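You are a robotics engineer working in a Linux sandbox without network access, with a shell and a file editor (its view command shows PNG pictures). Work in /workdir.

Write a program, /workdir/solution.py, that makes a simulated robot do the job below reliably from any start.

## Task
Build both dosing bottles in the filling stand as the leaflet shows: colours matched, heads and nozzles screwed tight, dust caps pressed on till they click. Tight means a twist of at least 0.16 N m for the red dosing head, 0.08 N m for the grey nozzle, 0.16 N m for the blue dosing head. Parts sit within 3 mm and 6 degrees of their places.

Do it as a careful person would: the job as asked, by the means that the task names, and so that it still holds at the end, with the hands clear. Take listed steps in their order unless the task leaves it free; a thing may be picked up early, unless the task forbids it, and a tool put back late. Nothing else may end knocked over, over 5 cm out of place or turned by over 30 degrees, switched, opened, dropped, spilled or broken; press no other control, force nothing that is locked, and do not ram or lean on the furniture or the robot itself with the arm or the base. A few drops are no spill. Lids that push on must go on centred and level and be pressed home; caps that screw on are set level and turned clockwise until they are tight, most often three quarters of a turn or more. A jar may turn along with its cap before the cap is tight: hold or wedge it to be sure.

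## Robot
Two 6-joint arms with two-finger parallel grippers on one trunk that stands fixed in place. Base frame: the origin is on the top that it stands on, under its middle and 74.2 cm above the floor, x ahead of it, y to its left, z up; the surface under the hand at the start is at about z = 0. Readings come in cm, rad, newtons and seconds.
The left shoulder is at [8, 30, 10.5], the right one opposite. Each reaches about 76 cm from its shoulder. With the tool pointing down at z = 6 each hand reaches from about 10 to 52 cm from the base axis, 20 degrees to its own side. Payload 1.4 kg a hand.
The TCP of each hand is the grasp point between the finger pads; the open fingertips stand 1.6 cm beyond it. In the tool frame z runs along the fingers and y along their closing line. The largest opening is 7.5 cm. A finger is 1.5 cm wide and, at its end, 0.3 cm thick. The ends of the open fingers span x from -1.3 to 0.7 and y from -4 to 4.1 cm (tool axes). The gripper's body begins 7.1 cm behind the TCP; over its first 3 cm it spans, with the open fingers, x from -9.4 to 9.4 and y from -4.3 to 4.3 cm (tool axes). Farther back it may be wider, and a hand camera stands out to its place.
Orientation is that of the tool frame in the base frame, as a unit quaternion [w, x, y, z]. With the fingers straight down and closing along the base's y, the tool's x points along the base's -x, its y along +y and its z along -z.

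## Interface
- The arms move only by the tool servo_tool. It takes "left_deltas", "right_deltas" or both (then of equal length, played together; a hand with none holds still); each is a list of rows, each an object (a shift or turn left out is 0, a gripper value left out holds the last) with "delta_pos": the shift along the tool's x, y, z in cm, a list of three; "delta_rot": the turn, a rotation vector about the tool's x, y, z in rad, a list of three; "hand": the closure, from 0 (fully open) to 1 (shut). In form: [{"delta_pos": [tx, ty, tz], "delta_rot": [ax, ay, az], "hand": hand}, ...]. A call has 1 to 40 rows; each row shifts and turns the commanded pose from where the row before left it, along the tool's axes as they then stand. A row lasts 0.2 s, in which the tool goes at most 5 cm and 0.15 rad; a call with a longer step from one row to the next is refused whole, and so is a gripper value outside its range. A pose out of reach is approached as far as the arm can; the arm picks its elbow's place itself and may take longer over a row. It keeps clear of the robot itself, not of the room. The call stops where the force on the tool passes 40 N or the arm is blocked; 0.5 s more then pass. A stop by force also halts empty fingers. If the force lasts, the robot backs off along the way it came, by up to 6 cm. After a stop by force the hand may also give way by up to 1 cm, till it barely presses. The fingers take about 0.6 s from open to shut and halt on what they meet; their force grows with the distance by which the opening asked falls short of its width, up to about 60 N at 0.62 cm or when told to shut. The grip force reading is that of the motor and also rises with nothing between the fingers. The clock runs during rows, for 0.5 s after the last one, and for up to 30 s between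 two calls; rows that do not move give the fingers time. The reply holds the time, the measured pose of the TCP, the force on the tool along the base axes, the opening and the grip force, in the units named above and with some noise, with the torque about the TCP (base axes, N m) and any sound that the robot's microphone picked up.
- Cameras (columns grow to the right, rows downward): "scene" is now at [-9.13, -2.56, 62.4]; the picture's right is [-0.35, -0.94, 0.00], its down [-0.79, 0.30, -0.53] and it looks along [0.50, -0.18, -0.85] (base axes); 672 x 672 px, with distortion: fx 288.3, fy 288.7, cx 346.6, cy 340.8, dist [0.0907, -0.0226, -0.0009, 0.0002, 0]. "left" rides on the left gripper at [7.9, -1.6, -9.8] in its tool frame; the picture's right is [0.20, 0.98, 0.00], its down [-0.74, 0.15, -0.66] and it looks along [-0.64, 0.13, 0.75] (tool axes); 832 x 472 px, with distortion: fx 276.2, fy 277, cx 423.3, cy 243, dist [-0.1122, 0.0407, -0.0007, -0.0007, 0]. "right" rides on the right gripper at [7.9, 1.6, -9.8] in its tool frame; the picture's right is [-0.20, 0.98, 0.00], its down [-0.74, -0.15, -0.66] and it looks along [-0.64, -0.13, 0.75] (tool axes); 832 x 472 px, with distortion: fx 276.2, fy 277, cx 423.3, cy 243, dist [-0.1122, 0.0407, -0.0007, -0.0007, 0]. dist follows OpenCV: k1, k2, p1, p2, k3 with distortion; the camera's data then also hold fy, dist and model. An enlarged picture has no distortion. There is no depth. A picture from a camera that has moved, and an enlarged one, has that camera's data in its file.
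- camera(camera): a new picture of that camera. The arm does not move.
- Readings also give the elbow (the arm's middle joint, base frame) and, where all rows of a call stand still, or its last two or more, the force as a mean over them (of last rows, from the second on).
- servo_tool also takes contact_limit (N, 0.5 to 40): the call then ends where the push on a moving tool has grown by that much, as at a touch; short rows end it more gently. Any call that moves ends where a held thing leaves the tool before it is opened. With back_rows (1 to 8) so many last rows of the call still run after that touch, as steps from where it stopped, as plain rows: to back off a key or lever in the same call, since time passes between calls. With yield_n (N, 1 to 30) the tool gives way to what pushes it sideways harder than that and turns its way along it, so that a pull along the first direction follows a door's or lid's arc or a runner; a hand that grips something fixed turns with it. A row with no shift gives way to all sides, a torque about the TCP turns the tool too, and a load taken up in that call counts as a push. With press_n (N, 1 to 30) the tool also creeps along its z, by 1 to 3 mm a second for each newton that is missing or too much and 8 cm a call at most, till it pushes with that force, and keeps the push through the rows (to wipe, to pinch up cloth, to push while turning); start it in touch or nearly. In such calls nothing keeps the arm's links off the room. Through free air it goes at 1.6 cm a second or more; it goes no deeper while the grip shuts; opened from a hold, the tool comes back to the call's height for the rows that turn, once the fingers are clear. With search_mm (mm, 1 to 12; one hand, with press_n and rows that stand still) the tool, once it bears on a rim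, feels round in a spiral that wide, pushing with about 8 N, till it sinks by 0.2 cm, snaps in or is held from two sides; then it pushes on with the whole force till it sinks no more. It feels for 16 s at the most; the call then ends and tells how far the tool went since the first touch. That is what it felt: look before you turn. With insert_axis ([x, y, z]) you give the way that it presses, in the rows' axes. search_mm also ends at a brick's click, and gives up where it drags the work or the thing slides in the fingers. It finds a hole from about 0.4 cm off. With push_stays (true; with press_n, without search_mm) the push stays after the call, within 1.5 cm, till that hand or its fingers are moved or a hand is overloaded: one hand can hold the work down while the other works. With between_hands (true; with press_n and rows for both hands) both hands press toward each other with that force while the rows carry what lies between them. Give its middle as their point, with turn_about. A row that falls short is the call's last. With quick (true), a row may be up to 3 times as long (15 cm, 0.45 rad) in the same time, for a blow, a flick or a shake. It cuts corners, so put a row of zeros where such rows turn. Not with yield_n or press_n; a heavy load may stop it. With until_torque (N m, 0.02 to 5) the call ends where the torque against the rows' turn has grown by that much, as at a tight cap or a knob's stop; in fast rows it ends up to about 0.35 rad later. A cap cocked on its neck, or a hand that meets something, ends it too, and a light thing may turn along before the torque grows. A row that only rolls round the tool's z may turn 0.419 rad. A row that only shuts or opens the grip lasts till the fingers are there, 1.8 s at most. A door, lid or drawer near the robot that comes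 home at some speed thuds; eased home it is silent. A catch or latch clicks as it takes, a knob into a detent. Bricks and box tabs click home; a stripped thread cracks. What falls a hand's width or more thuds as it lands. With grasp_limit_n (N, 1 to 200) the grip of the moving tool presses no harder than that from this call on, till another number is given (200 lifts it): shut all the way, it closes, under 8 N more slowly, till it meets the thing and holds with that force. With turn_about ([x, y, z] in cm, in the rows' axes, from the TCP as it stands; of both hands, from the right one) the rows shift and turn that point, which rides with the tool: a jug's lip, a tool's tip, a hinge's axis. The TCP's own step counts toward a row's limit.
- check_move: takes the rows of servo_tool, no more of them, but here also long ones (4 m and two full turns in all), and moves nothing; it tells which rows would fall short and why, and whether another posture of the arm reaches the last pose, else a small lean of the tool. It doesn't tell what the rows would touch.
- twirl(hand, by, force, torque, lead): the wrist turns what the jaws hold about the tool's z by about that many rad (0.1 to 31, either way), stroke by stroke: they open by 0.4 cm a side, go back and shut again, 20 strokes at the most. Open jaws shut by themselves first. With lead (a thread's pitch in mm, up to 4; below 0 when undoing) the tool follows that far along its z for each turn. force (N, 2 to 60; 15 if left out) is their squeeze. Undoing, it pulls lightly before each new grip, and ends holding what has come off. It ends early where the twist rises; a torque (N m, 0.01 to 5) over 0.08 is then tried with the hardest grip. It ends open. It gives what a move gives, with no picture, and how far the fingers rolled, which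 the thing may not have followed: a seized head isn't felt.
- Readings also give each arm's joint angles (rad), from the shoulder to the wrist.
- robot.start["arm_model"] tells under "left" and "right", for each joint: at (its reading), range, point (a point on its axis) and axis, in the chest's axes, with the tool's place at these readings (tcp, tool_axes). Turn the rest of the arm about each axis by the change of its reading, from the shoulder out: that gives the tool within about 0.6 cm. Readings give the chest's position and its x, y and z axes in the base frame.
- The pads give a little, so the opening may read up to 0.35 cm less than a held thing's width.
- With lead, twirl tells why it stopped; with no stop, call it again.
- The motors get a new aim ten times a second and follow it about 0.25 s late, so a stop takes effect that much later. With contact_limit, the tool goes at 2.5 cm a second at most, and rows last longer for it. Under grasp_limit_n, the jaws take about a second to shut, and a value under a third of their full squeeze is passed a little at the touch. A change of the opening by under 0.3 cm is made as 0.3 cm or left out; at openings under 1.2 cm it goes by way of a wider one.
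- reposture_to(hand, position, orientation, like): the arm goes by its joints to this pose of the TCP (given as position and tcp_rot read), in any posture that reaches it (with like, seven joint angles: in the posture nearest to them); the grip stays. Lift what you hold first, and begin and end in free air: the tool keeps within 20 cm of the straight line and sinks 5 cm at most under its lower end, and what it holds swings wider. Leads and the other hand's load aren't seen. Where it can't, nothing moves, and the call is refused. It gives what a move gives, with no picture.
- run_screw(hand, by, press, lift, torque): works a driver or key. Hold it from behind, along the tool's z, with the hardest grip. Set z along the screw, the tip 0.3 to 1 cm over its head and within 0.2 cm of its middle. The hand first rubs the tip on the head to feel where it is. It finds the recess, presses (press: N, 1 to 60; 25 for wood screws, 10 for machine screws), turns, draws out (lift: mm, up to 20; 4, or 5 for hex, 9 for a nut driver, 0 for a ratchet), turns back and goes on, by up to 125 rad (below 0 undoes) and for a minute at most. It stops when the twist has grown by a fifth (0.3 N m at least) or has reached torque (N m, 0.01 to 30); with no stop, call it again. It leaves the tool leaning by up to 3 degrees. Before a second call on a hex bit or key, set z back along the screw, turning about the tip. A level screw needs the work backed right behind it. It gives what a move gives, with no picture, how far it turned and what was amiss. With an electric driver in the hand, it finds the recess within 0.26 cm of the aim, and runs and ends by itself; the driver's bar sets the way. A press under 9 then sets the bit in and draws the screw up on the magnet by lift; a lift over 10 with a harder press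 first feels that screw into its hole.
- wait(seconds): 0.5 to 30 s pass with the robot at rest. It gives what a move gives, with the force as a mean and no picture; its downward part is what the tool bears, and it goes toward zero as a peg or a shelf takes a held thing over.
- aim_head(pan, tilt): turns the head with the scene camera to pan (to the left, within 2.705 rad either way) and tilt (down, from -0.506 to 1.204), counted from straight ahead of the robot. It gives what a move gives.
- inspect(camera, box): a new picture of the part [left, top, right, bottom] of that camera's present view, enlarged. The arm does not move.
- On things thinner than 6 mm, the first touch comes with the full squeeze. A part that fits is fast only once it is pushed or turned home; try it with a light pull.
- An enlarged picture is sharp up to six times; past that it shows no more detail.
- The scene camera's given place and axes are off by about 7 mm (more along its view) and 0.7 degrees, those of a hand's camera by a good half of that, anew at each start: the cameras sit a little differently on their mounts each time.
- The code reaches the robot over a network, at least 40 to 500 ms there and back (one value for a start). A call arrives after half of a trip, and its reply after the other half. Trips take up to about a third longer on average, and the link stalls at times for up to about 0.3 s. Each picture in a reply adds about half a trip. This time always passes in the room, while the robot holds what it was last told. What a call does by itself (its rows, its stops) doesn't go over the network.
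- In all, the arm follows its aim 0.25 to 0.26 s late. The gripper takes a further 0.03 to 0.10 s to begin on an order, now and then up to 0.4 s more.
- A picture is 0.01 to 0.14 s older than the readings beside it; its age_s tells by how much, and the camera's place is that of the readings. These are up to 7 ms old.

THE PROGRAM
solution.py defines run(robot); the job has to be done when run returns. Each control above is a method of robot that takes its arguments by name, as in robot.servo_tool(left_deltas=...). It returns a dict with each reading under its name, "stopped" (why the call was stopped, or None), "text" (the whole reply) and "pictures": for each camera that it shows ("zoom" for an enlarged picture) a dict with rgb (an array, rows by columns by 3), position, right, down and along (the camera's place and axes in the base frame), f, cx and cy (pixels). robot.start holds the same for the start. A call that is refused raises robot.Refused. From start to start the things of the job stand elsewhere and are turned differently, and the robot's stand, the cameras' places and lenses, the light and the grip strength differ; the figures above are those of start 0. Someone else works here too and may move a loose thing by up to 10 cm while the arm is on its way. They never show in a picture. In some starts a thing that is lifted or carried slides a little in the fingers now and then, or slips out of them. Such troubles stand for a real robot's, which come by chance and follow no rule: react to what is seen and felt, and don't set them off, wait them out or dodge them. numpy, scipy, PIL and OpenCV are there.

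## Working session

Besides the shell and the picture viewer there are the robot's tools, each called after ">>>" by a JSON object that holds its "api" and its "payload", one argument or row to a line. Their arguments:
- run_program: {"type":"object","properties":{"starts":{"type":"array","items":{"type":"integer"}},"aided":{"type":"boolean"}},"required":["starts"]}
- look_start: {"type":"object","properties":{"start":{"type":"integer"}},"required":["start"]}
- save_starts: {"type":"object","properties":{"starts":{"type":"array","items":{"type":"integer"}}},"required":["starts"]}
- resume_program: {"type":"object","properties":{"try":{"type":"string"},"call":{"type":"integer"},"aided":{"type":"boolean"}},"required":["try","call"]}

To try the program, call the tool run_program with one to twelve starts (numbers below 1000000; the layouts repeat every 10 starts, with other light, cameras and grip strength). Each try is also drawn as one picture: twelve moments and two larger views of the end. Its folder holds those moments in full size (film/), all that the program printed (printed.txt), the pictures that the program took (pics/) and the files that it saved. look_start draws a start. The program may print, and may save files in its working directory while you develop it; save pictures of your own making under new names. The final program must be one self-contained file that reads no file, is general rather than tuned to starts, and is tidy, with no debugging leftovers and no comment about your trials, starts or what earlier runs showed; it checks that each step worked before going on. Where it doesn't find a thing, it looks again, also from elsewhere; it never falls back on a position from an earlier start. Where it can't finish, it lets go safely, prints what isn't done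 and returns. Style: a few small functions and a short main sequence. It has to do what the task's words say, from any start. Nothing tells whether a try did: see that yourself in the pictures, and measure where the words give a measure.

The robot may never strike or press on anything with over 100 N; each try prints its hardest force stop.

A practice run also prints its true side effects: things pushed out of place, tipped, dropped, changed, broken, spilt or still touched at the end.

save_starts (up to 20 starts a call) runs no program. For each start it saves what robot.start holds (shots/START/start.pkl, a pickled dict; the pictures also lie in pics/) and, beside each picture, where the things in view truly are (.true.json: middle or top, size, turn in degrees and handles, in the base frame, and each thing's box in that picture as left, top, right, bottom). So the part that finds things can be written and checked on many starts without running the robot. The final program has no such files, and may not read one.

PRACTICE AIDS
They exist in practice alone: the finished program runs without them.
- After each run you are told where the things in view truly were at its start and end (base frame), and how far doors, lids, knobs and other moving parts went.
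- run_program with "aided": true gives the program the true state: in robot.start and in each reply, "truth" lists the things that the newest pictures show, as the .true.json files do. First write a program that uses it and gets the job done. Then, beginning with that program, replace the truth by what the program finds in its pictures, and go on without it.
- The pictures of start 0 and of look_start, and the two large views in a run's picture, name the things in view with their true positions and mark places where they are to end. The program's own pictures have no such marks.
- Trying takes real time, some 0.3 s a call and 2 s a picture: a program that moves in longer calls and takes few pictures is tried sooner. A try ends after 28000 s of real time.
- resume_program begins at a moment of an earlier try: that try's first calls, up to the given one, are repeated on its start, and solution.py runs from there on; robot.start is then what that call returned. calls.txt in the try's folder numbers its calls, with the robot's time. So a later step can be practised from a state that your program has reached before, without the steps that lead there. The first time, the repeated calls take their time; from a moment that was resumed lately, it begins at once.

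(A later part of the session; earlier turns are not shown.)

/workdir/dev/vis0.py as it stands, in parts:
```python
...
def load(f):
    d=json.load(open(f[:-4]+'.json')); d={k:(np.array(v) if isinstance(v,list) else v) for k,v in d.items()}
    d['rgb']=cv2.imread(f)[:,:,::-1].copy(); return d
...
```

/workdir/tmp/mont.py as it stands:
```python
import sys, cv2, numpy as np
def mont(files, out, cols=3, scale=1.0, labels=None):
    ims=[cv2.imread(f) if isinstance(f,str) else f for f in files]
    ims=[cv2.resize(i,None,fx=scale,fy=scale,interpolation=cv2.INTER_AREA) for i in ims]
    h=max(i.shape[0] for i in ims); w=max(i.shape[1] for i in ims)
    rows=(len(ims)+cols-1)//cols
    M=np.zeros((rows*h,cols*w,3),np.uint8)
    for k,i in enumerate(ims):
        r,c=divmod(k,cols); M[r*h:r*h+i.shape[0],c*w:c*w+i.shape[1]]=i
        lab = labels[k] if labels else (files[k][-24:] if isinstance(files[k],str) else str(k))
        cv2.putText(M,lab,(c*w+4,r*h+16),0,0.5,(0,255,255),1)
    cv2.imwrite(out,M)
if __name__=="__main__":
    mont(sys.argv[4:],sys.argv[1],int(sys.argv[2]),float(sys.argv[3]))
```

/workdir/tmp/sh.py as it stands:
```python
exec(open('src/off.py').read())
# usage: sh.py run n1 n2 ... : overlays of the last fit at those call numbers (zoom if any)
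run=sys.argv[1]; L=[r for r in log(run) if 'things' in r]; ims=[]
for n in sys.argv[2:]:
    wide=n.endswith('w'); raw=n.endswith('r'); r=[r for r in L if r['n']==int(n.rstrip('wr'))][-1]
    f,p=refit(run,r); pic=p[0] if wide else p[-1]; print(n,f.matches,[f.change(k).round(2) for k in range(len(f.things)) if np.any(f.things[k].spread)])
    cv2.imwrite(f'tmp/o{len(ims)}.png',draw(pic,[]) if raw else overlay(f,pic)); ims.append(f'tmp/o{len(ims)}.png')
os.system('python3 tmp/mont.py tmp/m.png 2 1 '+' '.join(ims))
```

```bash
cd /workdir && for s in 100 102 103 104 106 107 108 109; do echo == $s; grep -E "!!|is_seated|NOT SEATED|>> mount" runs/036_start$s/log.txt | grep -v "TROUBLE in pick\|TROUBLE in mount" | cut -c1-160 | head -14; done
```

```text
== 100
 122  238.8 >> mount red bottle
 172  309.0    is_seated True | bottle d[-0.05 -0.01] z0.8 t0 y-118.0
 172  309.0 >> mount blue bottle
 207  363.5    is_seated True | bottle d[-0.05 -0.08] z0.8 t0 y-10.0
 207  363.5 >> mount red guide
 211  372.6 !! TROUBLE in sight the guide has been moved
 229  404.4 >> mount red guide
 266  455.3    is_seated True | bottle d[0.05 0.08] z0.8 t0 y-114.0; guide d[0.05 0.08] z9.0 t0 y-77.0
 266  455.3 >> mount blue guide
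 286  490.5 !! TROUBLE in look_at_stack the guide or its place cannot be made out
 286  490.5 !! TROUBLE in insert the guide or its place cannot be made out
   !! call 288 right hand out of reach, approached as far as the arm can row 30 (row 30: the arm would meet the robot's body; short by 0.7 cm and 0.0 rad)
 288  500.1 !! TROUBLE in glide the right arm stopped short (out of reach)
 288  500.1 !! TROUBLE in free_hand the right arm stopped short (out of reach)
== 102
 122  211.5 >> mount red bottle
   !! call 151 right hand out of reach, approached as far as the arm can row 6 (row 6: the arm would meet the robot's body; short by 0.3 cm and 0.017 rad)
 151  251.3 !! TROUBLE in glide the right arm stopped short (out of reach)
 151  251.3 !! TROUBLE in insert the right arm stopped short (out of reach)
 172  288.8 >> mount red bottle
 208  332.4    is_seated True | bottle d[-0.14 -0.05] z0.8 t0 y-157.0
 208  332.4 >> mount blue bottle
 248  378.2    is_seated True | bottle d[-0.06 -0.04] z0.8 t0 y-57.0
 248  378.2 >> mount red guide
 252  387.1 !! TROUBLE in sight the guide has been moved
 295  478.1 >> mount red guide
 328  525.4    is_seated True | bottle d[-0.14 -0.05] z0.8 t0 y-157.0; guide d[-0.14 -0.05] z9.0 t0 y-178.0
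 328  525.4 >> mount blue guide
 347  549.8 !! TROUBLE in look_at_stack the guide or its place cannot be made out
== 103
 122  247.2 >> mount red bottle
 157  300.4    is_seated True | bottle d[-0.06  0.07] z0.8 t0 y-154.0
 157  300.4 >> mount blue bottle
 192  352.1    is_seated True | bottle d[-0.04 -0.07] z0.8 t0 y-74.0
 192  352.1 >> mount red guide
 201  369.1 !! TROUBLE in sight the guide has been moved
 224  412.8 >> mount red guide
 244  447.0 !! TROUBLE in look_at_stack the guide or its place cannot be made out
 244  447.0 !! TROUBLE in insert the guide or its place cannot be made out
 270  502.1 >> mount red guide
 292  539.2 !! TROUBLE in look_at_stack the guide or its place cannot be made out
 292  539.2 !! TROUBLE in insert the guide or its place cannot be made out
 323  606.0 >> mount red guide
 342  642.4 !! TROUBLE in look_at_stack the guide or its place cannot be made out
== 104
 117  261.7 >> mount red bottle
 160  326.7    is_seated True | bottle d[-0.06  0.02] z0.8 t0 y173.0
 160  326.7 >> mount blue bottle
 196  384.0    is_seated True | bottle d[-0.03 -0.02] z0.8 t0 y-83.0
 196  384.0 >> mount red guide
 201  397.4 !! TROUBLE in sight the guide has been moved
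 234  469.5 >> mount red guide
 267  526.8    is_seated True | bottle d[-0.07  0.02] z0.8 t0 y174.0; guide d[-0.07  0.02] z9.0 t0 y-161.0
 267  526.8 >> mount blue guide
 287  562.4 !! TROUBLE in look_at_stack the guide or its place cannot be made out
 287  562.4 !! TROUBLE in insert the guide or its place cannot be made out
 308  607.5 >> mount blue guide
 329  643.5 !! TROUBLE in look_at_stack the guide or its place cannot be made out
 329  643.5 !! TROUBLE in insert the guide or its place cannot be made out
== 106
 122  232.7 >> mount red bottle
 159  283.6    is_seated True | bottle d[0.   0.02] z0.8 t0 y-141.0
 159  283.6 >> mount blue bottle
 197  336.4    is_seated True | bottle d[-0.1  -0.03] z0.8 t0 y-36.0
 197  336.4 >> mount red guide
 205  351.1 !! TROUBLE in sight the guide has been moved
 223  381.6 >> mount red guide
 260  432.0    is_seated True | bottle d[0.1  0.03] z0.8 t0 y-139.0; guide d[0.   0.02] z9.0 t0 y-145.0
 260  432.0 >> mount blue guide
 279  463.4 !! TROUBLE in look_at_stack the guide or its place cannot be made out
 279  463.4 !! TROUBLE in insert the guide or its place cannot be made out
 300  505.2 >> mount blue guide
 319  536.1 !! TROUBLE in look_at_stack the guide or its place cannot be made out
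 319  536.1 !! TROUBLE in insert the guide or its place cannot be made out
== 107
 122  238.4 >> mount red bottle
 162  292.5    is_seated True | bottle d[-0.01  0.02] z0.8 t0 y-172.0
 162  292.5 >> mount blue bottle
 206  351.6    is_seated True | bottle d[-0.1   0.07] z0.8 t0 y-62.0
 206  351.6 >> mount red guide
 214  366.6 !! TROUBLE in sight the guide has been moved
 237  407.6 >> mount red guide
 272  455.5    is_seated True | bottle d[-0.01  0.02] z0.8 t0 y-172.0; guide d[-0.11  0.12] z9.0 t0 y-151.0
 272  455.5 >> mount blue guide
 292  485.1 !! TROUBLE in look_at_stack the guide or its place cannot be made out
 292  485.1 !! TROUBLE in insert the guide or its place cannot be made out
 313  525.6 >> mount blue guide
 332  554.6 !! TROUBLE in look_at_stack the guide or its place cannot be made out
 332  554.6 !! TROUBLE in insert the guide or its place cannot be made out
== 108
 122  231.0 >> mount red bottle
 164  285.4    is_seated True | bottle d[-0.02 -0.06] z0.8 t0 y-171.0
 164  285.4 >> mount blue bottle
 203  334.9    is_seated True | bottle d[ 0.01 -0.04] z0.8 t0 y-56.0
 203  334.9 >> mount red guide
 208  345.1 !! TROUBLE in sight the guide has been moved
 226  374.2 >> mount red guide
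 259  416.6    is_seated True | bottle d[-0.01  0.04] z0.8 t0 y-170.0; guide d[-0.11  0.05] z9.0 t0 y168.0
 259  416.6 >> mount blue guide
 278  443.6 !! TROUBLE in look_at_stack the guide or its place cannot be made out
 278  443.6 !! TROUBLE in insert the guide or its place cannot be made out
 299  482.6 >> mount blue guide
 304  491.5 !! TROUBLE in sight the guide has been moved
 322  520.3 >> mount blue guide
== 109
 122  252.3 >> mount red bottle
 161  311.2    is_seated True | bottle d[-0.15  0.07] z0.8 t0 y-158.0
 161  311.2 >> mount blue bottle
 202  371.8    is_seated True | bottle d[-0.15 -0.02] z0.8 t0 y-65.0
 202  371.8 >> mount red guide
 207  382.9 !! TROUBLE in sight the guide has been moved
 250  487.9 >> mount red guide
 283  570.0 >> mount red guide
 288  584.9 !! TROUBLE in sight the guide has been moved
 306  617.8 >> mount red guide
 311  627.9 !! TROUBLE in sight the guide has been moved
 314  633.2 !! GAVE UP the guide has been moved
```

```bash
cd /workdir && grep -n "!! call 151" -B32 -A14 runs/036_start102/log.txt | cut -c1-250; echo; grep -n "!! call 288" -B8 -A3 runs/036_start100/log.txt | cut -c1-250
```

```text
59- 109  185.6    glide  miss [0.05 0.09 0.09] tcp [ 17.84 -56.01  13.42] F [ 0.9 -0.7  0.4] Mz -0.01 open 7.50
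60- 113  191.3    glide  miss [-0.08 -0.04  0.04] tcp [ 12.3  -63.05  14.87] F [-0.5  2.7 -0.6] Mz -0.04 open 7.50
61- 114  192.7    glide  miss [0.03 0.03 0.05] tcp [ 12.4  -62.98  13.39] F [ 0.2 -1.9  1.2] Mz -0.02 open 7.50
62- 118  201.6    glide  miss [-0.18  0.    0.07] tcp [ 14.56 -65.8   14.9 ] F [-0.1  1.7 -0.6] Mz 0.03 open 7.50
63- 119  203.0    glide  miss [0.04 0.13 0.07] tcp [ 14.78 -65.67  13.4 ] F [-0.9  0.4 -0.1] Mz 0.04 open 7.50
64- 120  203.0    survey bottle [ 16.5 -75.6] head [ 18.2 -57.4] cap [ 10.5 -68.8] guide [ 10.9 -62.8] collar [ 10.  -74.9] nozzle [ 11.5 -56.7] pin [ 17.3 -69.4]
65- 122  211.5    glide  miss [0.25 0.08 0.16] tcp [  9.24 -47.85  18.11] F [0.8 0.3 1.8] Mz -0.04 open 7.50
66- 122  211.5 >> mount red bottle
67- 122  211.5 >> pick red bottle
68- 123  211.5    choose_grip [0.18 0.  ]
69- 126  221.8    glide  miss [-0.43  0.23  0.  ] tcp [21.8 -1.5 12.9] F [-1.  -1.1 -0.4] Mz 0.03 open 6.30
70- 128  221.8 fit bottle 0.60 [-0.16 -0.26  0.  ] [-0.  -0.2] | fingers 0.77 cam [ 0.011 -0.085  0.254  0.009 -0.003 -0.003]
71- 128  221.8    sight None [22.21 -1.57  0.4 ] tcp [21.82 -1.52 12.57] F [-1.  -1.1 -0.4] Mz 0.03 open 6.30 | bottle d[-0.3  -0.29] z0.4 t0 y-85.0
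72- 129  223.4    glide  miss [ 0.06 -0.07  0.  ] tcp [22.13 -1.85 11.57] F [1.  1.7 1.1] Mz 0.05 open 6.30
73- 130  226.6    glide  miss [-0.05  0.05  0.05] tcp [22.02 -1.73  5.52] F [ 0.1 -0.2  0.7] Mz 0.01 open 6.30
74- 132  226.6 fit bottle 0.67 [-0.02 -0.03  0.  ] [ 0.1 -0. ] | fingers 0.67 cam [-0.006  0.005  0.019  0.001  0.    -0.   ]
75- 132  226.6    sight None [22.1 -1.5  0.4] tcp [22.02 -1.73  5.52] F [ 0.1 -0.2  0.7] Mz 0.01 open 6.30 | bottle d[-0.18 -0.36] z0.4 t0 y-85.0
76- 133  228.5    glide  miss [ 0.05 -0.09  0.04] tcp [22.01 -1.81  5.01] F [ 0.1 -0.5  1.5] Mz -0.06 open 6.30
77- 136  231.1    settle miss [ 0.   -0.05  0.08]
78- 137  233.1    grip tcp [21.95 -1.76  5.06] F [-0.3  0.4 -0.6] Mz -0.03 open 3.86
79- 138  235.3    glide  miss [ 0.08 -0.14 -0.27] tcp [22.03 -1.9   7.3 ] F [ 0.2  0.3 -2.8] Mz 0.04 open 3.86 foot 2.63
80- 138  235.3 >> insert red bottle
81- 141  242.9    glide  miss [-0.22 -0.08 -0.04] tcp [ 21.13 -33.31   8.72] F [ 1.7 -0.5  0.2] Mz -0.05 open 3.86 foot 4.05
82- 144  243.7 fit bottle 0.66 [-0.01  0.    0.03] [-0.1 -0.3] | nothing 0.00 [-0. -0. -0.] [-0. -0.] | stand 0.69 | nothing 0.00 [-0. -0. -0.] [-0. -0.] | fingers 0.93 cam [-0.103 -0.014 -0.016  0.    -0.     0.003]
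83- 144  243.7 fit bottle 0.67 [-0.01  0.    0.03] [-0.1 -0.3] | nothing 0.00 [-0. -0. -0.] [-0. -0.] | stand 0.69 | nothing 0.00 [-0. -0. -0.] [-0. -0.] | fingers 0.93 cam [-0.103 -0.014 -0.016  0.    -0.     0.003]
84- 144  243.7    look_at_stack held [ 0.54  -0.004  4.609  0.003  0.178  0.001] foot-axis [-0.33 -0.15  4.08] | bottle d[-0.35 -0.25] z3.9 t0 y-160.0
85- 145  245.9    glide  miss [-0.02  0.04 -0.02] tcp [ 21.35 -33.2    7.81] F [ 0.2 -0.2 -0.9] Mz -0.02 open 3.86 foot 3.18
86- 147  245.9 fit bottle 0.67 [-0.01  0.    0.  ] [ 0. -0.] | nothing 0.00 [0. 0. 0.] [0. 0.] | stand 0.64 | nothing 0.00 [0. 0. 0.] [0. 0.] | fingers 0.93 cam [-0.078 -0.049  0.007 -0.001 -0.002  0.004]
87- 147  245.9 fit bottle 0.68 [-0.01  0.    0.  ] [ 0. -0.] | nothing 0.00 [0. 0. 0.] [0. 0.] | stand 0.64 | nothing 0.00 [0. 0. 0.] [0. 0.] | fingers 0.93 cam [-0.078 -0.049  0.007 -0.001 -0.002  0.004]
88- 147  245.9    look_at_stack held [ 0.544 -0.003  4.604  0.003  0.178  0.001] foot-axis [-0.06  0.05  3.15] | bottle d[-0.14  0.05] z3.0 t1 y-157.0
89- 149  248.3    settle miss [0.02 0.   0.02]
90- 150  249.5    dip foot [ 21.54 -33.27   2.34] tcp [ 21.45 -33.27   6.98] F [-0.8  0.5 -0.7] Mz -0.02 open 3.86
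91:   !! call 151 right hand out of reach, approached as far as the arm can row 6 (row 6: the arm would meet the robot's body; short by 0.3 cm and 0.017 rad)
92- 151  251.3 !! TROUBLE in glide the right arm stopped short (out of reach)
93- 151  251.3 !! TROUBLE in insert the right arm stopped short (out of reach)
94- 151  251.3 !! TROUBLE in mount the right arm stopped short (out of reach)
95- 151  251.3 >> free_hand bottle
96- 153  259.3    glide  miss [-0.26  0.04 -0.12] tcp [21.7  -1.69  5.91] F [-0.2 -0.1 -0.4] Mz -0.02 open 3.86 foot 1.28
97- 154  261.0    glide  miss [ 0.02 -0.14  0.01] tcp [21.98 -1.88  5.04] F [-0.5 -0.6  2.7] Mz 0.05 open 3.86 foot 0.41
98- 157  265.3    glide  miss [-0.02  0.01 -0.06] tcp [21.92 -1.89  8.51] F [-0.6  0.5 -1.3] Mz -0.01 open 6.27
99- 160  269.7    glide  miss [ 0.01 -0.03  0.13] tcp [ 18.21 -11.38  14.96] F [1.3 0.7 0.5] Mz 0.07 open 7.48
100- 161  271.1    glide  miss [-0.13  0.09  0.01] tcp [ 18.07 -11.25  13.35] F [0.3 0.5 0.6] Mz 0.02 open 7.48
101- 165  277.2    glide  miss [-0.07  0.1  -0.02] tcp [19.72 -9.99 14.81] F [ 0.  -1.7 -1.8] Mz -0.03 open 7.48
102- 166  278.5    glide  miss [0.08 0.01 0.02] tcp [ 19.87 -10.08  13.36] F [-0.4 -0.1  0.5] Mz -0.02 open 7.48
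103- 170  287.4    glide  miss [ 0.12 -0.06 -0.08] tcp [18.1  -8.69 14.75] F [-1.2 -0.7 -0.6] Mz 0.05 open 7.48
104- 171  288.8    glide  miss [-0.04 -0.04 -0.04] tcp [17.94 -8.68 13.3 ] F [1.4 0.1 1.4] Mz 0.01 open 7.48
105- 172  288.8    survey bottle [22.  -1.8] head [ 23.  -19.8] cap [15.9 -8.1] guide [ 16.2 -14. ] collar [15.7 -2.2] nozzle [ 16.4 -20. ] pin [22.7 -7.7]

202- 280  481.3 >> insert blue guide
203- 283  489.5    glide  miss [-0.02 -0.02 -0.11] tcp [ 24.34 -22.28  14.31] F [-0.9 -0.5 -1.1] Mz 0.00 open 1.22 foot 11.13
204- 286  490.5 fit guide 0.81 [0.03 0.   0.01] [0.3 0.1] | bottle 0.06 [ 0.05 -0.01  0.  ] [-0.4  0.2] | stand 0.96 | guide* 0.65 [ 0.01  0.07 -0.01] [0.  0.1] | fingers 0.97 cam [-0.005  0.019  0.049  0.001 -0.002  0.   ]
205- 286  490.5 fit guide 0.86 [0.04 0.   0.  ] [0.6 0.1] | bottle 0.06 [ 0.05 -0.01  0.  ] [-0.4  0.2] | stand 0.96 | guide* 0.65 [ 0.01  0.07 -0.01] [0.  0.1] | fingers 0.97 cam [-0.004  0.019  0.049  0.001 -0.002  0.   ]
206- 286  490.5 !! TROUBLE in look_at_stack the guide or its place cannot be made out
207- 286  490.5 !! TROUBLE in insert the guide or its place cannot be made out
208- 286  490.5 !! TROUBLE in mount the guide or its place cannot be made out
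209- 286  490.5 >> free_hand guide
210:   !! call 288 right hand out of reach, approached as far as the arm can row 30 (row 30: the arm would meet the robot's body; short by 0.7 cm and 0.0 rad)
211- 288  500.1 !! TROUBLE in glide the right arm stopped short (out of reach)
212- 288  500.1 !! TROUBLE in free_hand the right arm stopped short (out of reach)
213- 288  500.1 !! GAVE UP the right arm stopped short (out of reach)
```

```bash
cd /workdir && awk '$1>=486 && $1<=520' runs/036_start101/log.txt | cut -c1-220; echo; awk '$1>=978 && $1<=1010' runs/036_start101/log.txt | cut -c1-220
```

```text
 486  670.3    glide  miss [-0.19 -0.03  0.03] tcp [  8.37 -48.03  17.58] F [ 1.2 -1.4  1.8] Mz 0.04 open 3.46
 486  670.3 >> mount red head
 486  670.3 >> pick red head
 487  670.3    choose_grip [0.18 0.  ]
 489  678.7    glide  miss [ 0.19  0.24 -0.02] tcp [25.55 20.76  9.15] F [0.1 0.7 1.4] Mz 0.01 open 5.88
 491  678.7 fit head 0.72 [ 0.07  0.02 -0.  ] [-0.2 -0.1] | fingers 0.06 cam [-0.002  0.009 -0.007  0.     0.     0.   ]
 491  678.7    sight None [25.46 20.4   0.4 ] tcp [25.55 20.76  9.15] F [0.1 0.7 1.4] Mz 0.01 open 5.88 | head d[-0.17 -0.14] z0.4 t0 y93.0
 492  680.4    glide  miss [ 0.   -0.01 -0.03] tcp [25.24 20.53  8.12] F [ 1.1 -0.6  0.9] Mz -0.02 open 5.88
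 493  683.2    glide  miss [-0.01  0.14 -0.02] tcp [25.22 20.67  3.05] F [-0.6  0.1  0.5] Mz 0.01 open 5.88
 495  683.2 fit head 0.34 [ 0.1   0.02 -0.01] [-0.1 -0.2] | fingers 0.52 cam [-0.     0.018 -0.019  0.    -0.    -0.   ]
 495  683.2 !! TROUBLE in sight the head has been moved
 495  683.2 !! TROUBLE in pick the head has been moved
 495  683.2 !! TROUBLE in mount the head has been moved
 495  683.2 >> free_hand head
 498  688.7    glide  miss [-0.39  0.18 -0.22] tcp [24.78 20.88  8.54] F [ 0.1  0.5 -0.9] Mz 0.00 open 5.88
 501  693.3    glide  miss [0.06 0.12 0.19] tcp [19.4  28.34 15.03] F [ 1.2 -0.7  1.8] Mz -0.01 open 7.47
 502  694.6    glide  miss [0.04 0.02 0.15] tcp [19.38 28.24 13.49] F [1.1 0.6 0.7] Mz 0.03 open 7.47
 506  700.9    glide  miss [ 0.16 -0.04  0.04] tcp [18.19 28.99 14.88] F [ 1.  -0.5  0.8] Mz 0.05 open 7.47
 507  702.2    glide  miss [-0.04 -0.02  0.14] tcp [18.   29.   13.47] F [1.3 1.6 0.7] Mz -0.06 open 7.47
 512  709.2    glide  miss [-0.1   0.05  0.17] tcp [18.91 28.12 15.01] F [0.1 0.5 1.1] Mz -0.02 open 7.47
 513  710.6    glide  miss [ 0.03 -0.01  0.02] tcp [19.04 28.05 13.36] F [ 1.6 -0.7  1.2] Mz 0.00 open 7.47
 514  710.6    survey head [25.2 20.3] cap [18.7 32.2] collar [18.7 38.1] nozzle [18.7 20.3]
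 514  710.6 >> mount red head
 514  710.6 >> pick red head
 515  710.6    choose_grip [0.18 0.  ]
 517  716.5    glide  miss [-0.02 -0.07  0.13] tcp [24.98 20.38  9.29] F [-0.6  0.5  1.4] Mz 0.03 open 5.88
 519  716.5 fit head 0.73 [ 0.05  0.01 -0.01] [-0.2 -0.1] | fingers 0.19 cam [-0.002  0.013 -0.01   0.     0.     0.   ]
 519  716.5    sight None [25.38 20.33  0.39] tcp [24.98 20.38  9.3 ] F [-0.6  0.5  1.4] Mz 0.03 open 5.88 | head d[-0.08 -0.06] z0.4 t0 y93.0
 520  718.2    glide  miss [0.03 0.02 0.06] tcp [25.18 20.48  8.36] F [ 0.  -0.3  0.1] Mz -0.03 open 5.88

 978 1442.0    glide  miss [-0.26 -0.16 -0.2 ] tcp [13.3  49.73 17.67] F [0.7 0.3 0.1] Mz -0.02 open 7.45
 978 1442.0 >> mount blue nozzle
 978 1442.0 >> pick blue nozzle
 980 1442.0    choose_grip [ 0.18 -0.25]
 983 1452.9    glide  miss [ 0.02 -0.13 -0.03] tcp [ 14.19 -15.79   6.33] F [ 0.9 -0.8  0.5] Mz -0.03 open 4.49
 984 1452.9 !! TROUBLE in sight the nozzle has been moved
 984 1452.9 !! TROUBLE in pick the nozzle has been moved
 984 1452.9 !! TROUBLE in mount the nozzle has been moved
 984 1452.9 >> free_hand nozzle
 987 1456.7    glide  miss [-0.05 -0.06 -0.14] tcp [ 14.13 -15.85   7.42] F [-0.3  0.2  0.2] Mz 0.00 open 4.49
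 990 1461.5    glide  miss [-0.08 -0.15 -0.05] tcp [ 12.88 -22.36  14.78] F [0.  0.3 1.2] Mz -0.02 open 7.47
 991 1462.9    glide  miss [ 0.04 -0.09  0.01] tcp [ 13.01 -22.3   13.35] F [ 1.3 -0.8 -0.4] Mz 0.04 open 7.47
 995 1469.0    glide  miss [-0.11 -0.18  0.04] tcp [ 15.02 -26.6   14.87] F [0.5 0.  0.6] Mz 0.05 open 7.47
 996 1470.4    glide  miss [ 0.02 -0.02  0.03] tcp [ 15.14 -26.45  13.36] F [-1.4  0.8  0.1] Mz -0.01 open 7.47
1000 1478.6    glide  miss [ 0.29 -0.03 -0.16] tcp [ 14.75 -24.2   14.67] F [-0.4  0.   1.3] Mz -0.06 open 7.47
1001 1480.0    glide  miss [-0.08 -0.07 -0.24] tcp [ 14.38 -24.24  13.1 ] F [-0.9 -1.2  0.3] Mz 0.05 open 7.47
1002 1480.0    survey cap [ 13.6 -27.4] nozzle [ 16.9 -22.9]
1002 1480.0 >> mount blue nozzle
1002 1480.0 >> pick blue nozzle
1008 1480.0    choose_grip [0.18 1.  ]
1010 1489.3    glide  miss [-0.12  0.05  0.1 ] tcp [ 16.7  -23.14   8.06] F [1.  0.6 1.5] Mz -0.03 open 4.71
```

```bash
cd /workdir && cat src/off.py; python3 tmp/sh.py runs/036_start101 491 491w 495 495w
```

```text
"""offline helpers: exec(open('src/off.py').read())"""
import pickle, json, glob, sys, time, os
exec(''.join(open('/workdir/src/%s.py' % f).read() for f in ('p1_geometry', 'p2_shapes', 'p3_vision', 'p4_arm')))
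np.set_printoptions(precision=3, suppress=True, linewidth=220)
sys.path.insert(0, '/workdir/tmp'); from mont import mont
@lru_cache(None)
def pic_files(run):
    calls = [int(l.split()[0]) for l in open(f'{run}/calls.txt') if l.split()[3] in ('camera', 'inspect')]
    files = sorted((os.path.basename(f)[:-4] for f in glob.glob(f'{run}/pics/*.png') if not os.path.basename(f).startswith('000')), key=lambda n: int(n.split('_')[0]))
    return dict(zip(calls, files))
def load_pic(run, name):
    name = pic_files(run)[int(name.split('_')[0])]
    d = json.load(open(f'{run}/pics/{name}.json')); d = {k: (np.array(v) if isinstance(v, list) else v) for k, v in d.items()}
    d['rgb'] = cv2.imread(f'{run}/pics/{name}.png')[:, :, ::-1].copy(); p = Picture(d); p.data = d; return p
def load_arm(rec):
    a = Arm.__new__(Arm); a.__dict__.update({k: (v.copy() if hasattr(v, 'copy') else v) for k, v in rec['arm'].items()}); a.held = None; return a
def shape_of(d): return Stand() if d[0] == 'stand' else Fingers(d[1]) if d[0] == 'fingers' else lathe(d[1], *d[2])
def load_things(rec): return [Thing(shape_of(d), *rest) for d, *rest in rec['things']]
def log(run): return pickle.load(open(f'{run}/log.pkl', 'rb'))
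def draw(pic, uvs, k=1, cols=((0, 255, 255), (255, 0, 255), (255, 255, 0), (0, 128, 255), (0, 255, 0))):
    img = cv2.resize(np.ascontiguousarray(pic.data['rgb'][:, :, ::-1]), None, fx=k, fy=k, interpolation=cv2.INTER_CUBIC); H, W = img.shape[:2]
    for i, uv in enumerate(uvs):
        for u, v in (uv + .5) * k - .5:
            if 0 <= u < W - 1 and 0 <= v < H - 1: img[int(round(v)), int(round(u))] = cols[i % len(cols)]
    return img
def refit(run, rec):
    a = load_arm(rec); pics = [load_pic(run, n) for n in rec['pics']]; return Fit(a, load_things(rec), *pics), pics
def overlay(fit, pic, k=1): return draw(pic, [fit.outline(pic, i)[0] for i in range(len(fit.things))], k)
NAMES = {'iron oxide bottle': ('bottle', 'red'), 'cobalt oxide bottle': ('bottle', 'blue'), 'pin guide': ('guide', None), 'dosing pin': ('pin', None), 'hanger collar': ('collar', None), 'red dosing head': ('head', 'red'), 'blue dosing head': ('head', 'blue'), 'grey nozzle': ('nozzle', None), 'red dust cap': ('cap', 'red'), 'blue dust cap': ('cap', 'blue')}
def all_truth(L):
    T = {}
    for r in L:
        for t in r.get('truth') or []:
            if t['name'] in NAMES: T[(*NAMES[t['name']], tuple(t['centre']))] = t
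    return T
491 [0.718 0.057] [array([ 0.07,  0.02, -0.  , -0.  , -0.  ,  0.  ])]
491w [0.718 0.057] [array([ 0.07,  0.02, -0.  , -0.  , -0.  ,  0.  ])]
495 [0.342 0.523] [array([ 0.1 ,  0.02, -0.01, -0.  , -0.  , -0.  ])]
495w [0.342 0.523] [array([ 0.1 ,  0.02, -0.01, -0.  , -0.  , -0.  ])]
```

View /workdir/tmp/m.png

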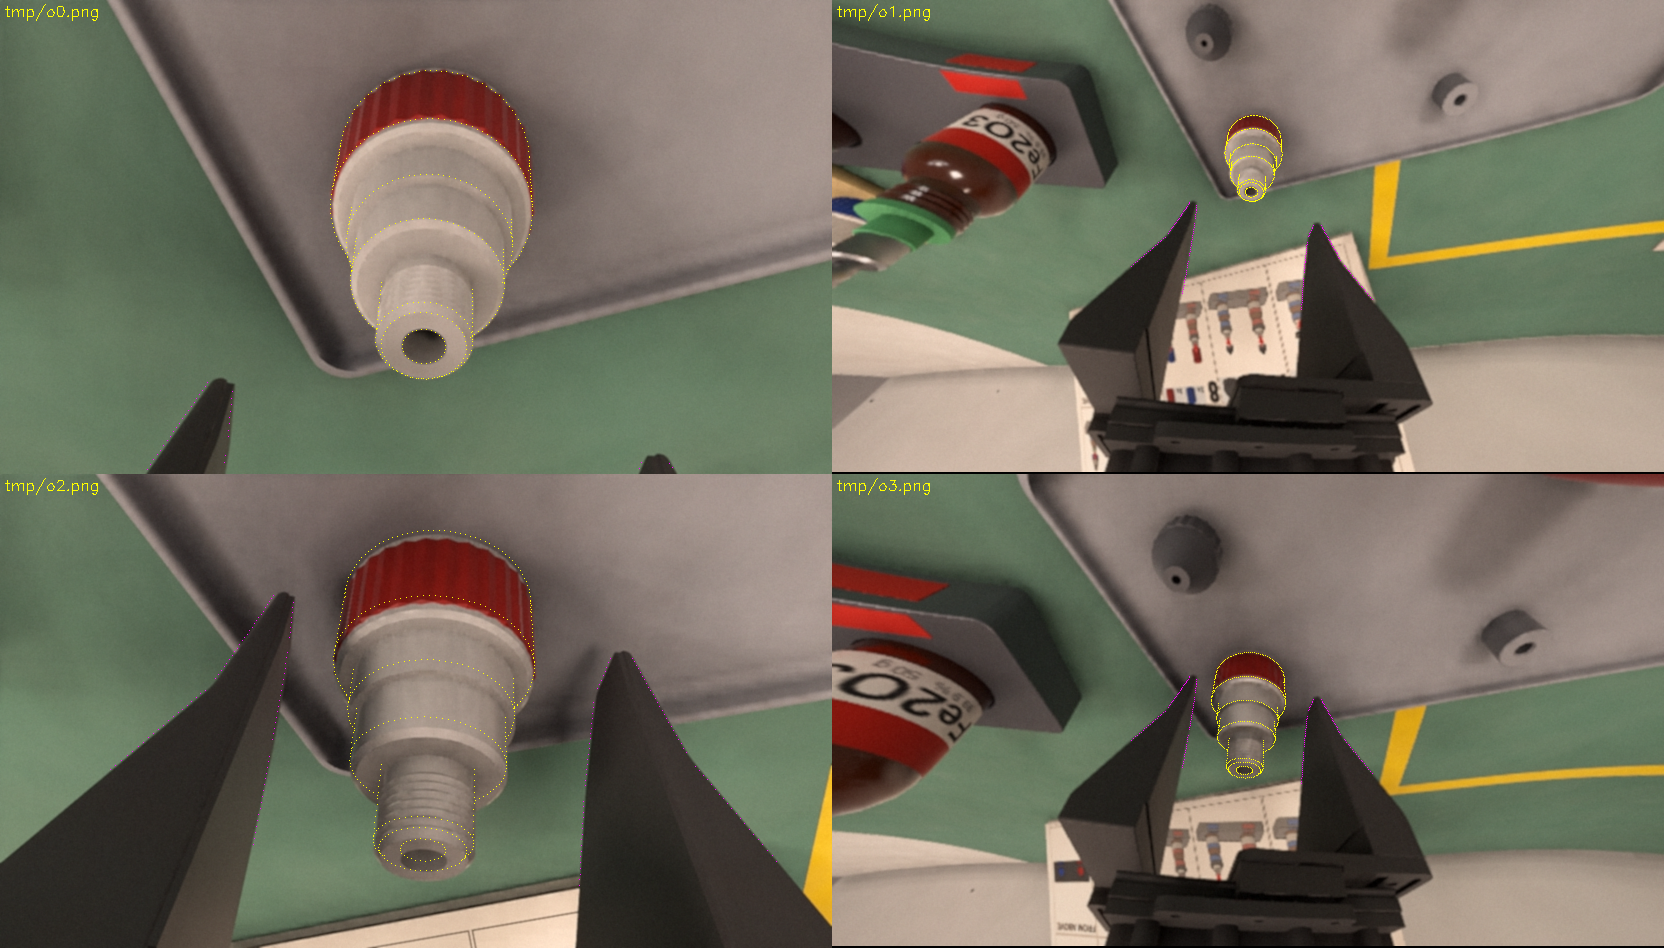

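```bash
cd /workdir && cat > tmp/ev.py <<'EOF'
import pickle,sys,numpy as np
# jumps in truth between consecutive records
for run in sys.argv[1:]:
    L=pickle.load(open(run+'/log.pkl','rb')); last={}; print('==',run)
    for r in L:
        for t in r.get('truth') or []:
            key=t.get('id') or t.get('body') or t['name']
            print(t) if 0 else None
    print([k for k in L[-1]['truth'][0]]); print(L[-1]['truth'][1]); break
EOF
python3 tmp/ev.py runs/036_start101; grep -h "TROUBLE in [a-z_]* " runs/036_start10*/log.txt | grep "in mount" | sed 's/.*in mount//' | sort | uniq -c; ls runs/036_start101; grep -v "servo_tool\|camera\|inspect\|check_move\|reposture" runs/036_start101/calls.txt | head; cat runs/036_start101/printed.txt
```

```text
== runs/036_start101
['name', 'centre', 'size', 'yaw', 'tilt', 'foot_top_z']
{'name': 'iron oxide bottle', 'centre': [19.4, 6.8, 5.4], 'size': [4.0, 4.0, 9.2], 'yaw': -114.0, 'tilt': 0, 'foot_top_z': [0.8, 10.0]}
     12  the guide has been moved
     27  the guide or its place cannot be made out
      1  the guide was not found
      1  the head has been moved
      1  the nozzle has been moved
      1  the right arm stopped short (out of reach)
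calls.txt
film
film.png
log.pkl
log.txt
pics
printed.txt
solution.py
```

View /workdir/runs/036_start101/film.png

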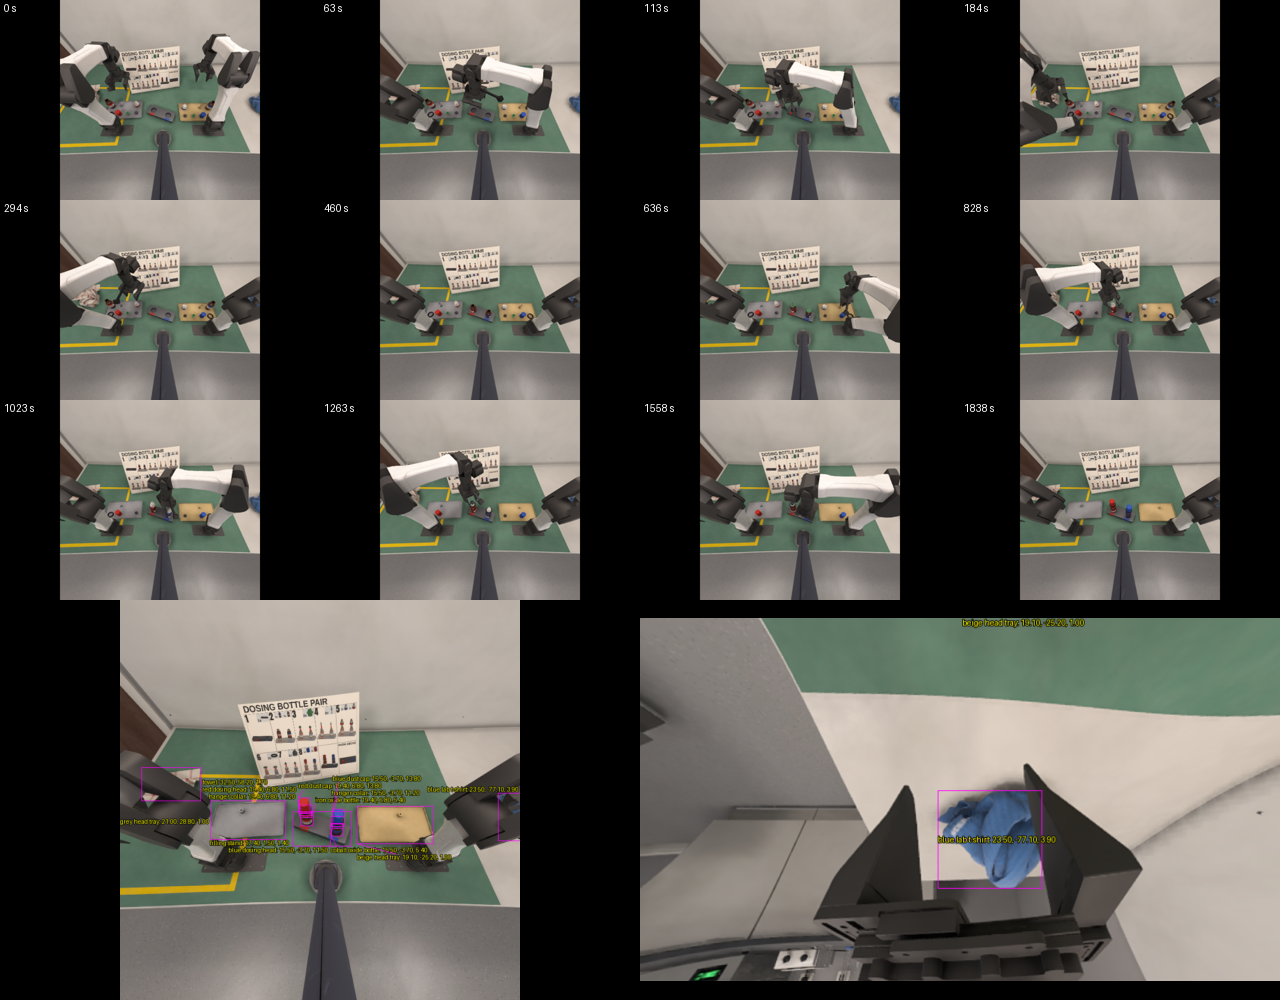

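```bash
cd /workdir && cat > tmp/ev.py <<'EOF'
import pickle,sys,numpy as np
# first sightings of each thing at a new low place
for run in sys.argv[1:]:
    L=pickle.load(open(run+'/log.pkl','rb')); seen={}; print('==',run)
    for r in L:
        for t in r.get('truth') or []:
            if 'centre' not in t or 'foot_top_z' not in t or t['name'] in ('towel','blue lab t-shirt'): continue
            c=np.array(t['centre']); lst=seen.setdefault(t['name'],[])
            if t['foot_top_z'][0]>0.6 and t['tilt']<20: continue
            if not any(np.linalg.norm(c-x)<1.0 for x in lst):
                if lst and (len(lst)>1 or t['name'] not in ('pin guide','dosing pin','hanger collar','grey nozzle')): print('  call',r['n'],t['name'],c,'z',t['foot_top_z'],'tilt',t['tilt'],'nearest earlier',min(lst,key=lambda x:np.linalg.norm(c-x)))
                lst.append(c)
EOF
python3 tmp/ev.py runs/036_start10*; awk '$1>=202 && $1<=315' runs/036_start109/log.txt | grep -v glide | cut -c1-200 | head -50
```

```text
== runs/036_start100
  call 127 dosing bottle leaflet [ 48.7 -12.9  13.3] z [0.0, 26.5] tilt 0 nearest earlier [ 46.2 -27.6  13.3]
  call 219 pin guide [14.8  7.3  1.5] z [0.4, 2.6] tilt 0 nearest earlier [10.5  4.9  1.5]
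  call 219 cobalt oxide bottle [ 9.7 -0.3  2.4] z [-0.4, 5.1] tilt 90 nearest earlier [ 23.9 -55.3   5. ]
  call 219 grey nozzle [11.7 -3.6  1.7] z [0.4, 3.0] tilt 0 nearest earlier [10.5 -1.1  1.7]
== runs/036_start101
  call 984 grey nozzle [ 18.8 -23.4   1.7] z [0.4, 3.0] tilt 0 nearest earlier [ 15.8 -16.2   1.7]
== runs/036_start102
  call 260 pin guide [ 16.8 -19.    1.5] z [0.4, 2.6] tilt 0 nearest earlier [ 16.3 -15.1   1.5]
  call 260 hanger collar [14.8 -1.4  0.8] z [0.4, 1.3] tilt 0 nearest earlier [15.2 -3.2  0.8]
  call 260 cobalt oxide bottle [16.  -9.8  4.2] z [-0.4, 8.7] tilt 63 nearest earlier [ 18.9 -76.1   5. ]
  call 260 red dust cap [15.8 -4.7  2.6] z [0.4, 4.7] tilt 2 nearest earlier [15.8 -9.1  2.5]
== runs/036_start103
  call 209 cobalt oxide bottle [ 17.3 -21.7   2.4] z [0.0, 4.7] tilt 90 nearest earlier [ 19. -75.   5.]
  call 209 grey nozzle [ 20.5 -22.8   1.7] z [0.4, 3.0] tilt 0 nearest earlier [ 16.2 -21.2   1.7]
== runs/036_start104
  call 234 pin guide [ 13.7 -13.    1.5] z [0.4, 2.6] tilt 0 nearest earlier [ 14.5 -14.    1.5]
  call 234 cobalt oxide bottle [ 18.6 -20.6   2.4] z [-0.4, 5.1] tilt 90 nearest earlier [ 18.2 -74.8   5. ]
  call 234 red dosing head [ 23.3 -21.5   3.1] z [0.4, 5.8] tilt 0 nearest earlier [ 21.3 -19.9   3.1]
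== runs/036_start105
  call 210 cobalt oxide bottle [11.2  2.4  2.4] z [0.0, 4.8] tilt 90 nearest earlier [ 21.8 -65.8   5. ]
  call 210 red dust cap [13.8  5.3  2.5] z [0.4, 4.6] tilt 0 nearest earlier [11.   1.7  2.5]
== runs/036_start106
  call 213 cobalt oxide bottle [ 12.7 -11.5   2.4] z [0.0, 4.7] tilt 90 nearest earlier [ 21.1 -63.5   5. ]
  call 213 grey nozzle [ 17.8 -14.    1.7] z [0.4, 3.0] tilt 0 nearest earlier [ 14.6 -11.    1.7]
== runs/036_start107
  call 222 cobalt oxide bottle [ 15.8 -21.4   2.9] z [-0.3, 6.1] tilt 84 nearest earlier [ 24.3 -73.6   5. ]
  call 222 grey nozzle [ 18.9 -22.7   1.7] z [0.4, 3.0] tilt 0 nearest earlier [ 17.4 -20.2   1.7]
== runs/036_start108
  call 216 pin guide [ 15.4 -17.6   1.5] z [0.4, 2.6] tilt 0 nearest earlier [ 14.6 -13.9   1.5]
  call 216 hanger collar [13.2 -0.8  0.8] z [0.4, 1.3] tilt 0 nearest earlier [13.4 -1.9  0.8]
  call 216 cobalt oxide bottle [12.9 -8.5  2.4] z [-0.4, 5.1] tilt 90 nearest earlier [ 16.6 -72.2   5. ]
  call 216 red dust cap [15.8 -3.3  2.5] z [0.4, 4.6] tilt 0 nearest earlier [14.  -7.9  2.5]
== runs/036_start109
  call 283 cobalt oxide bottle [ 22.3 -16.5   2.4] z [-0.4, 5.1] tilt 90 nearest earlier [ 18.6 -74.9   5. ]
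 202  371.8 fit bottle 0.69 [ 0.03 -0.08  0.04] [0.  0.3] | nothing 0.00 [0. 0. 0.] [0. 0.] | stand 0.79 | bottle 0.84 [ 0.03 -0.04  0.02] [-0.3  0.1] | fingers 0.56 cam [ 0.003 -0.041  0.052 -0.002 -
 202  371.8    is_seated True | bottle d[-0.15 -0.02] z0.8 t0 y-65.0
 202  371.8 >> photos
 202  371.8 >> mount red guide
 202  371.8 >> pick red guide
 203  371.8    choose_grip [0.18 0.  ]
 207  382.9 !! TROUBLE in sight the guide has been moved
 207  382.9 !! TROUBLE in pick the guide has been moved
 207  382.9 !! TROUBLE in mount the guide has been moved
 207  382.9 >> free_hand guide
 250  487.9    survey head [ 24.8 -18.9] cap [19.8 -6.1] collar [20.7 -0.3] nozzle [ 18.3 -17.9] pin [26.6 -7.1]
 250  487.9 >> mount red guide
 250  487.9 >> pick red guide
 250  487.9 !! TROUBLE in pick the guide was not found
 250  487.9 !! TROUBLE in mount the guide was not found
 250  487.9 >> free_hand guide
 283  570.0    survey head [ 24.7 -19.1] cap [19.8 -6.2] guide [ 19.2 -12.5] collar [20.6 -0.3] nozzle [ 18.2 -18. ] pin [26.6 -7. ]
 283  570.0 >> mount red guide
 283  570.0 >> pick red guide
 284  570.0    choose_grip [0.18 0.  ]
 288  584.9 fit guide 0.23 [-0.06 -0.1  -0.  ] [0. 0.] | fingers 0.91 cam [ 0.003  0.01  -0.001 -0.     0.     0.   ]
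 288  584.9 !! TROUBLE in sight the guide has been moved
 288  584.9 !! TROUBLE in pick the guide has been moved
 288  584.9 !! TROUBLE in mount the guide has been moved
 288  584.9 >> free_hand guide
 306  617.8    survey head [ 24.8 -19.6] cap [19.9 -6.2] guide [ 19.2 -12.2] collar [20.8 -0.3] nozzle [ 18.3 -18. ] pin [26.6 -7.1]
 306  617.8 >> mount red guide
 306  617.8 >> pick red guide
 307  617.8    choose_grip [0.18 0.  ]
 311  627.9 fit guide 0.23 [-0.02 -0.05  0.  ] [0. 0.] | fingers 0.89 cam [ 0.003  0.001  0.002 -0.    -0.    -0.   ]
 311  627.9 !! TROUBLE in sight the guide has been moved
 311  627.9 !! TROUBLE in pick the guide has been moved
 311  627.9 !! TROUBLE in mount the guide has been moved
 311  627.9 >> free_hand guide
 314  633.2 !! GAVE UP the guide has been moved
 314  633.2 cpu 113
```

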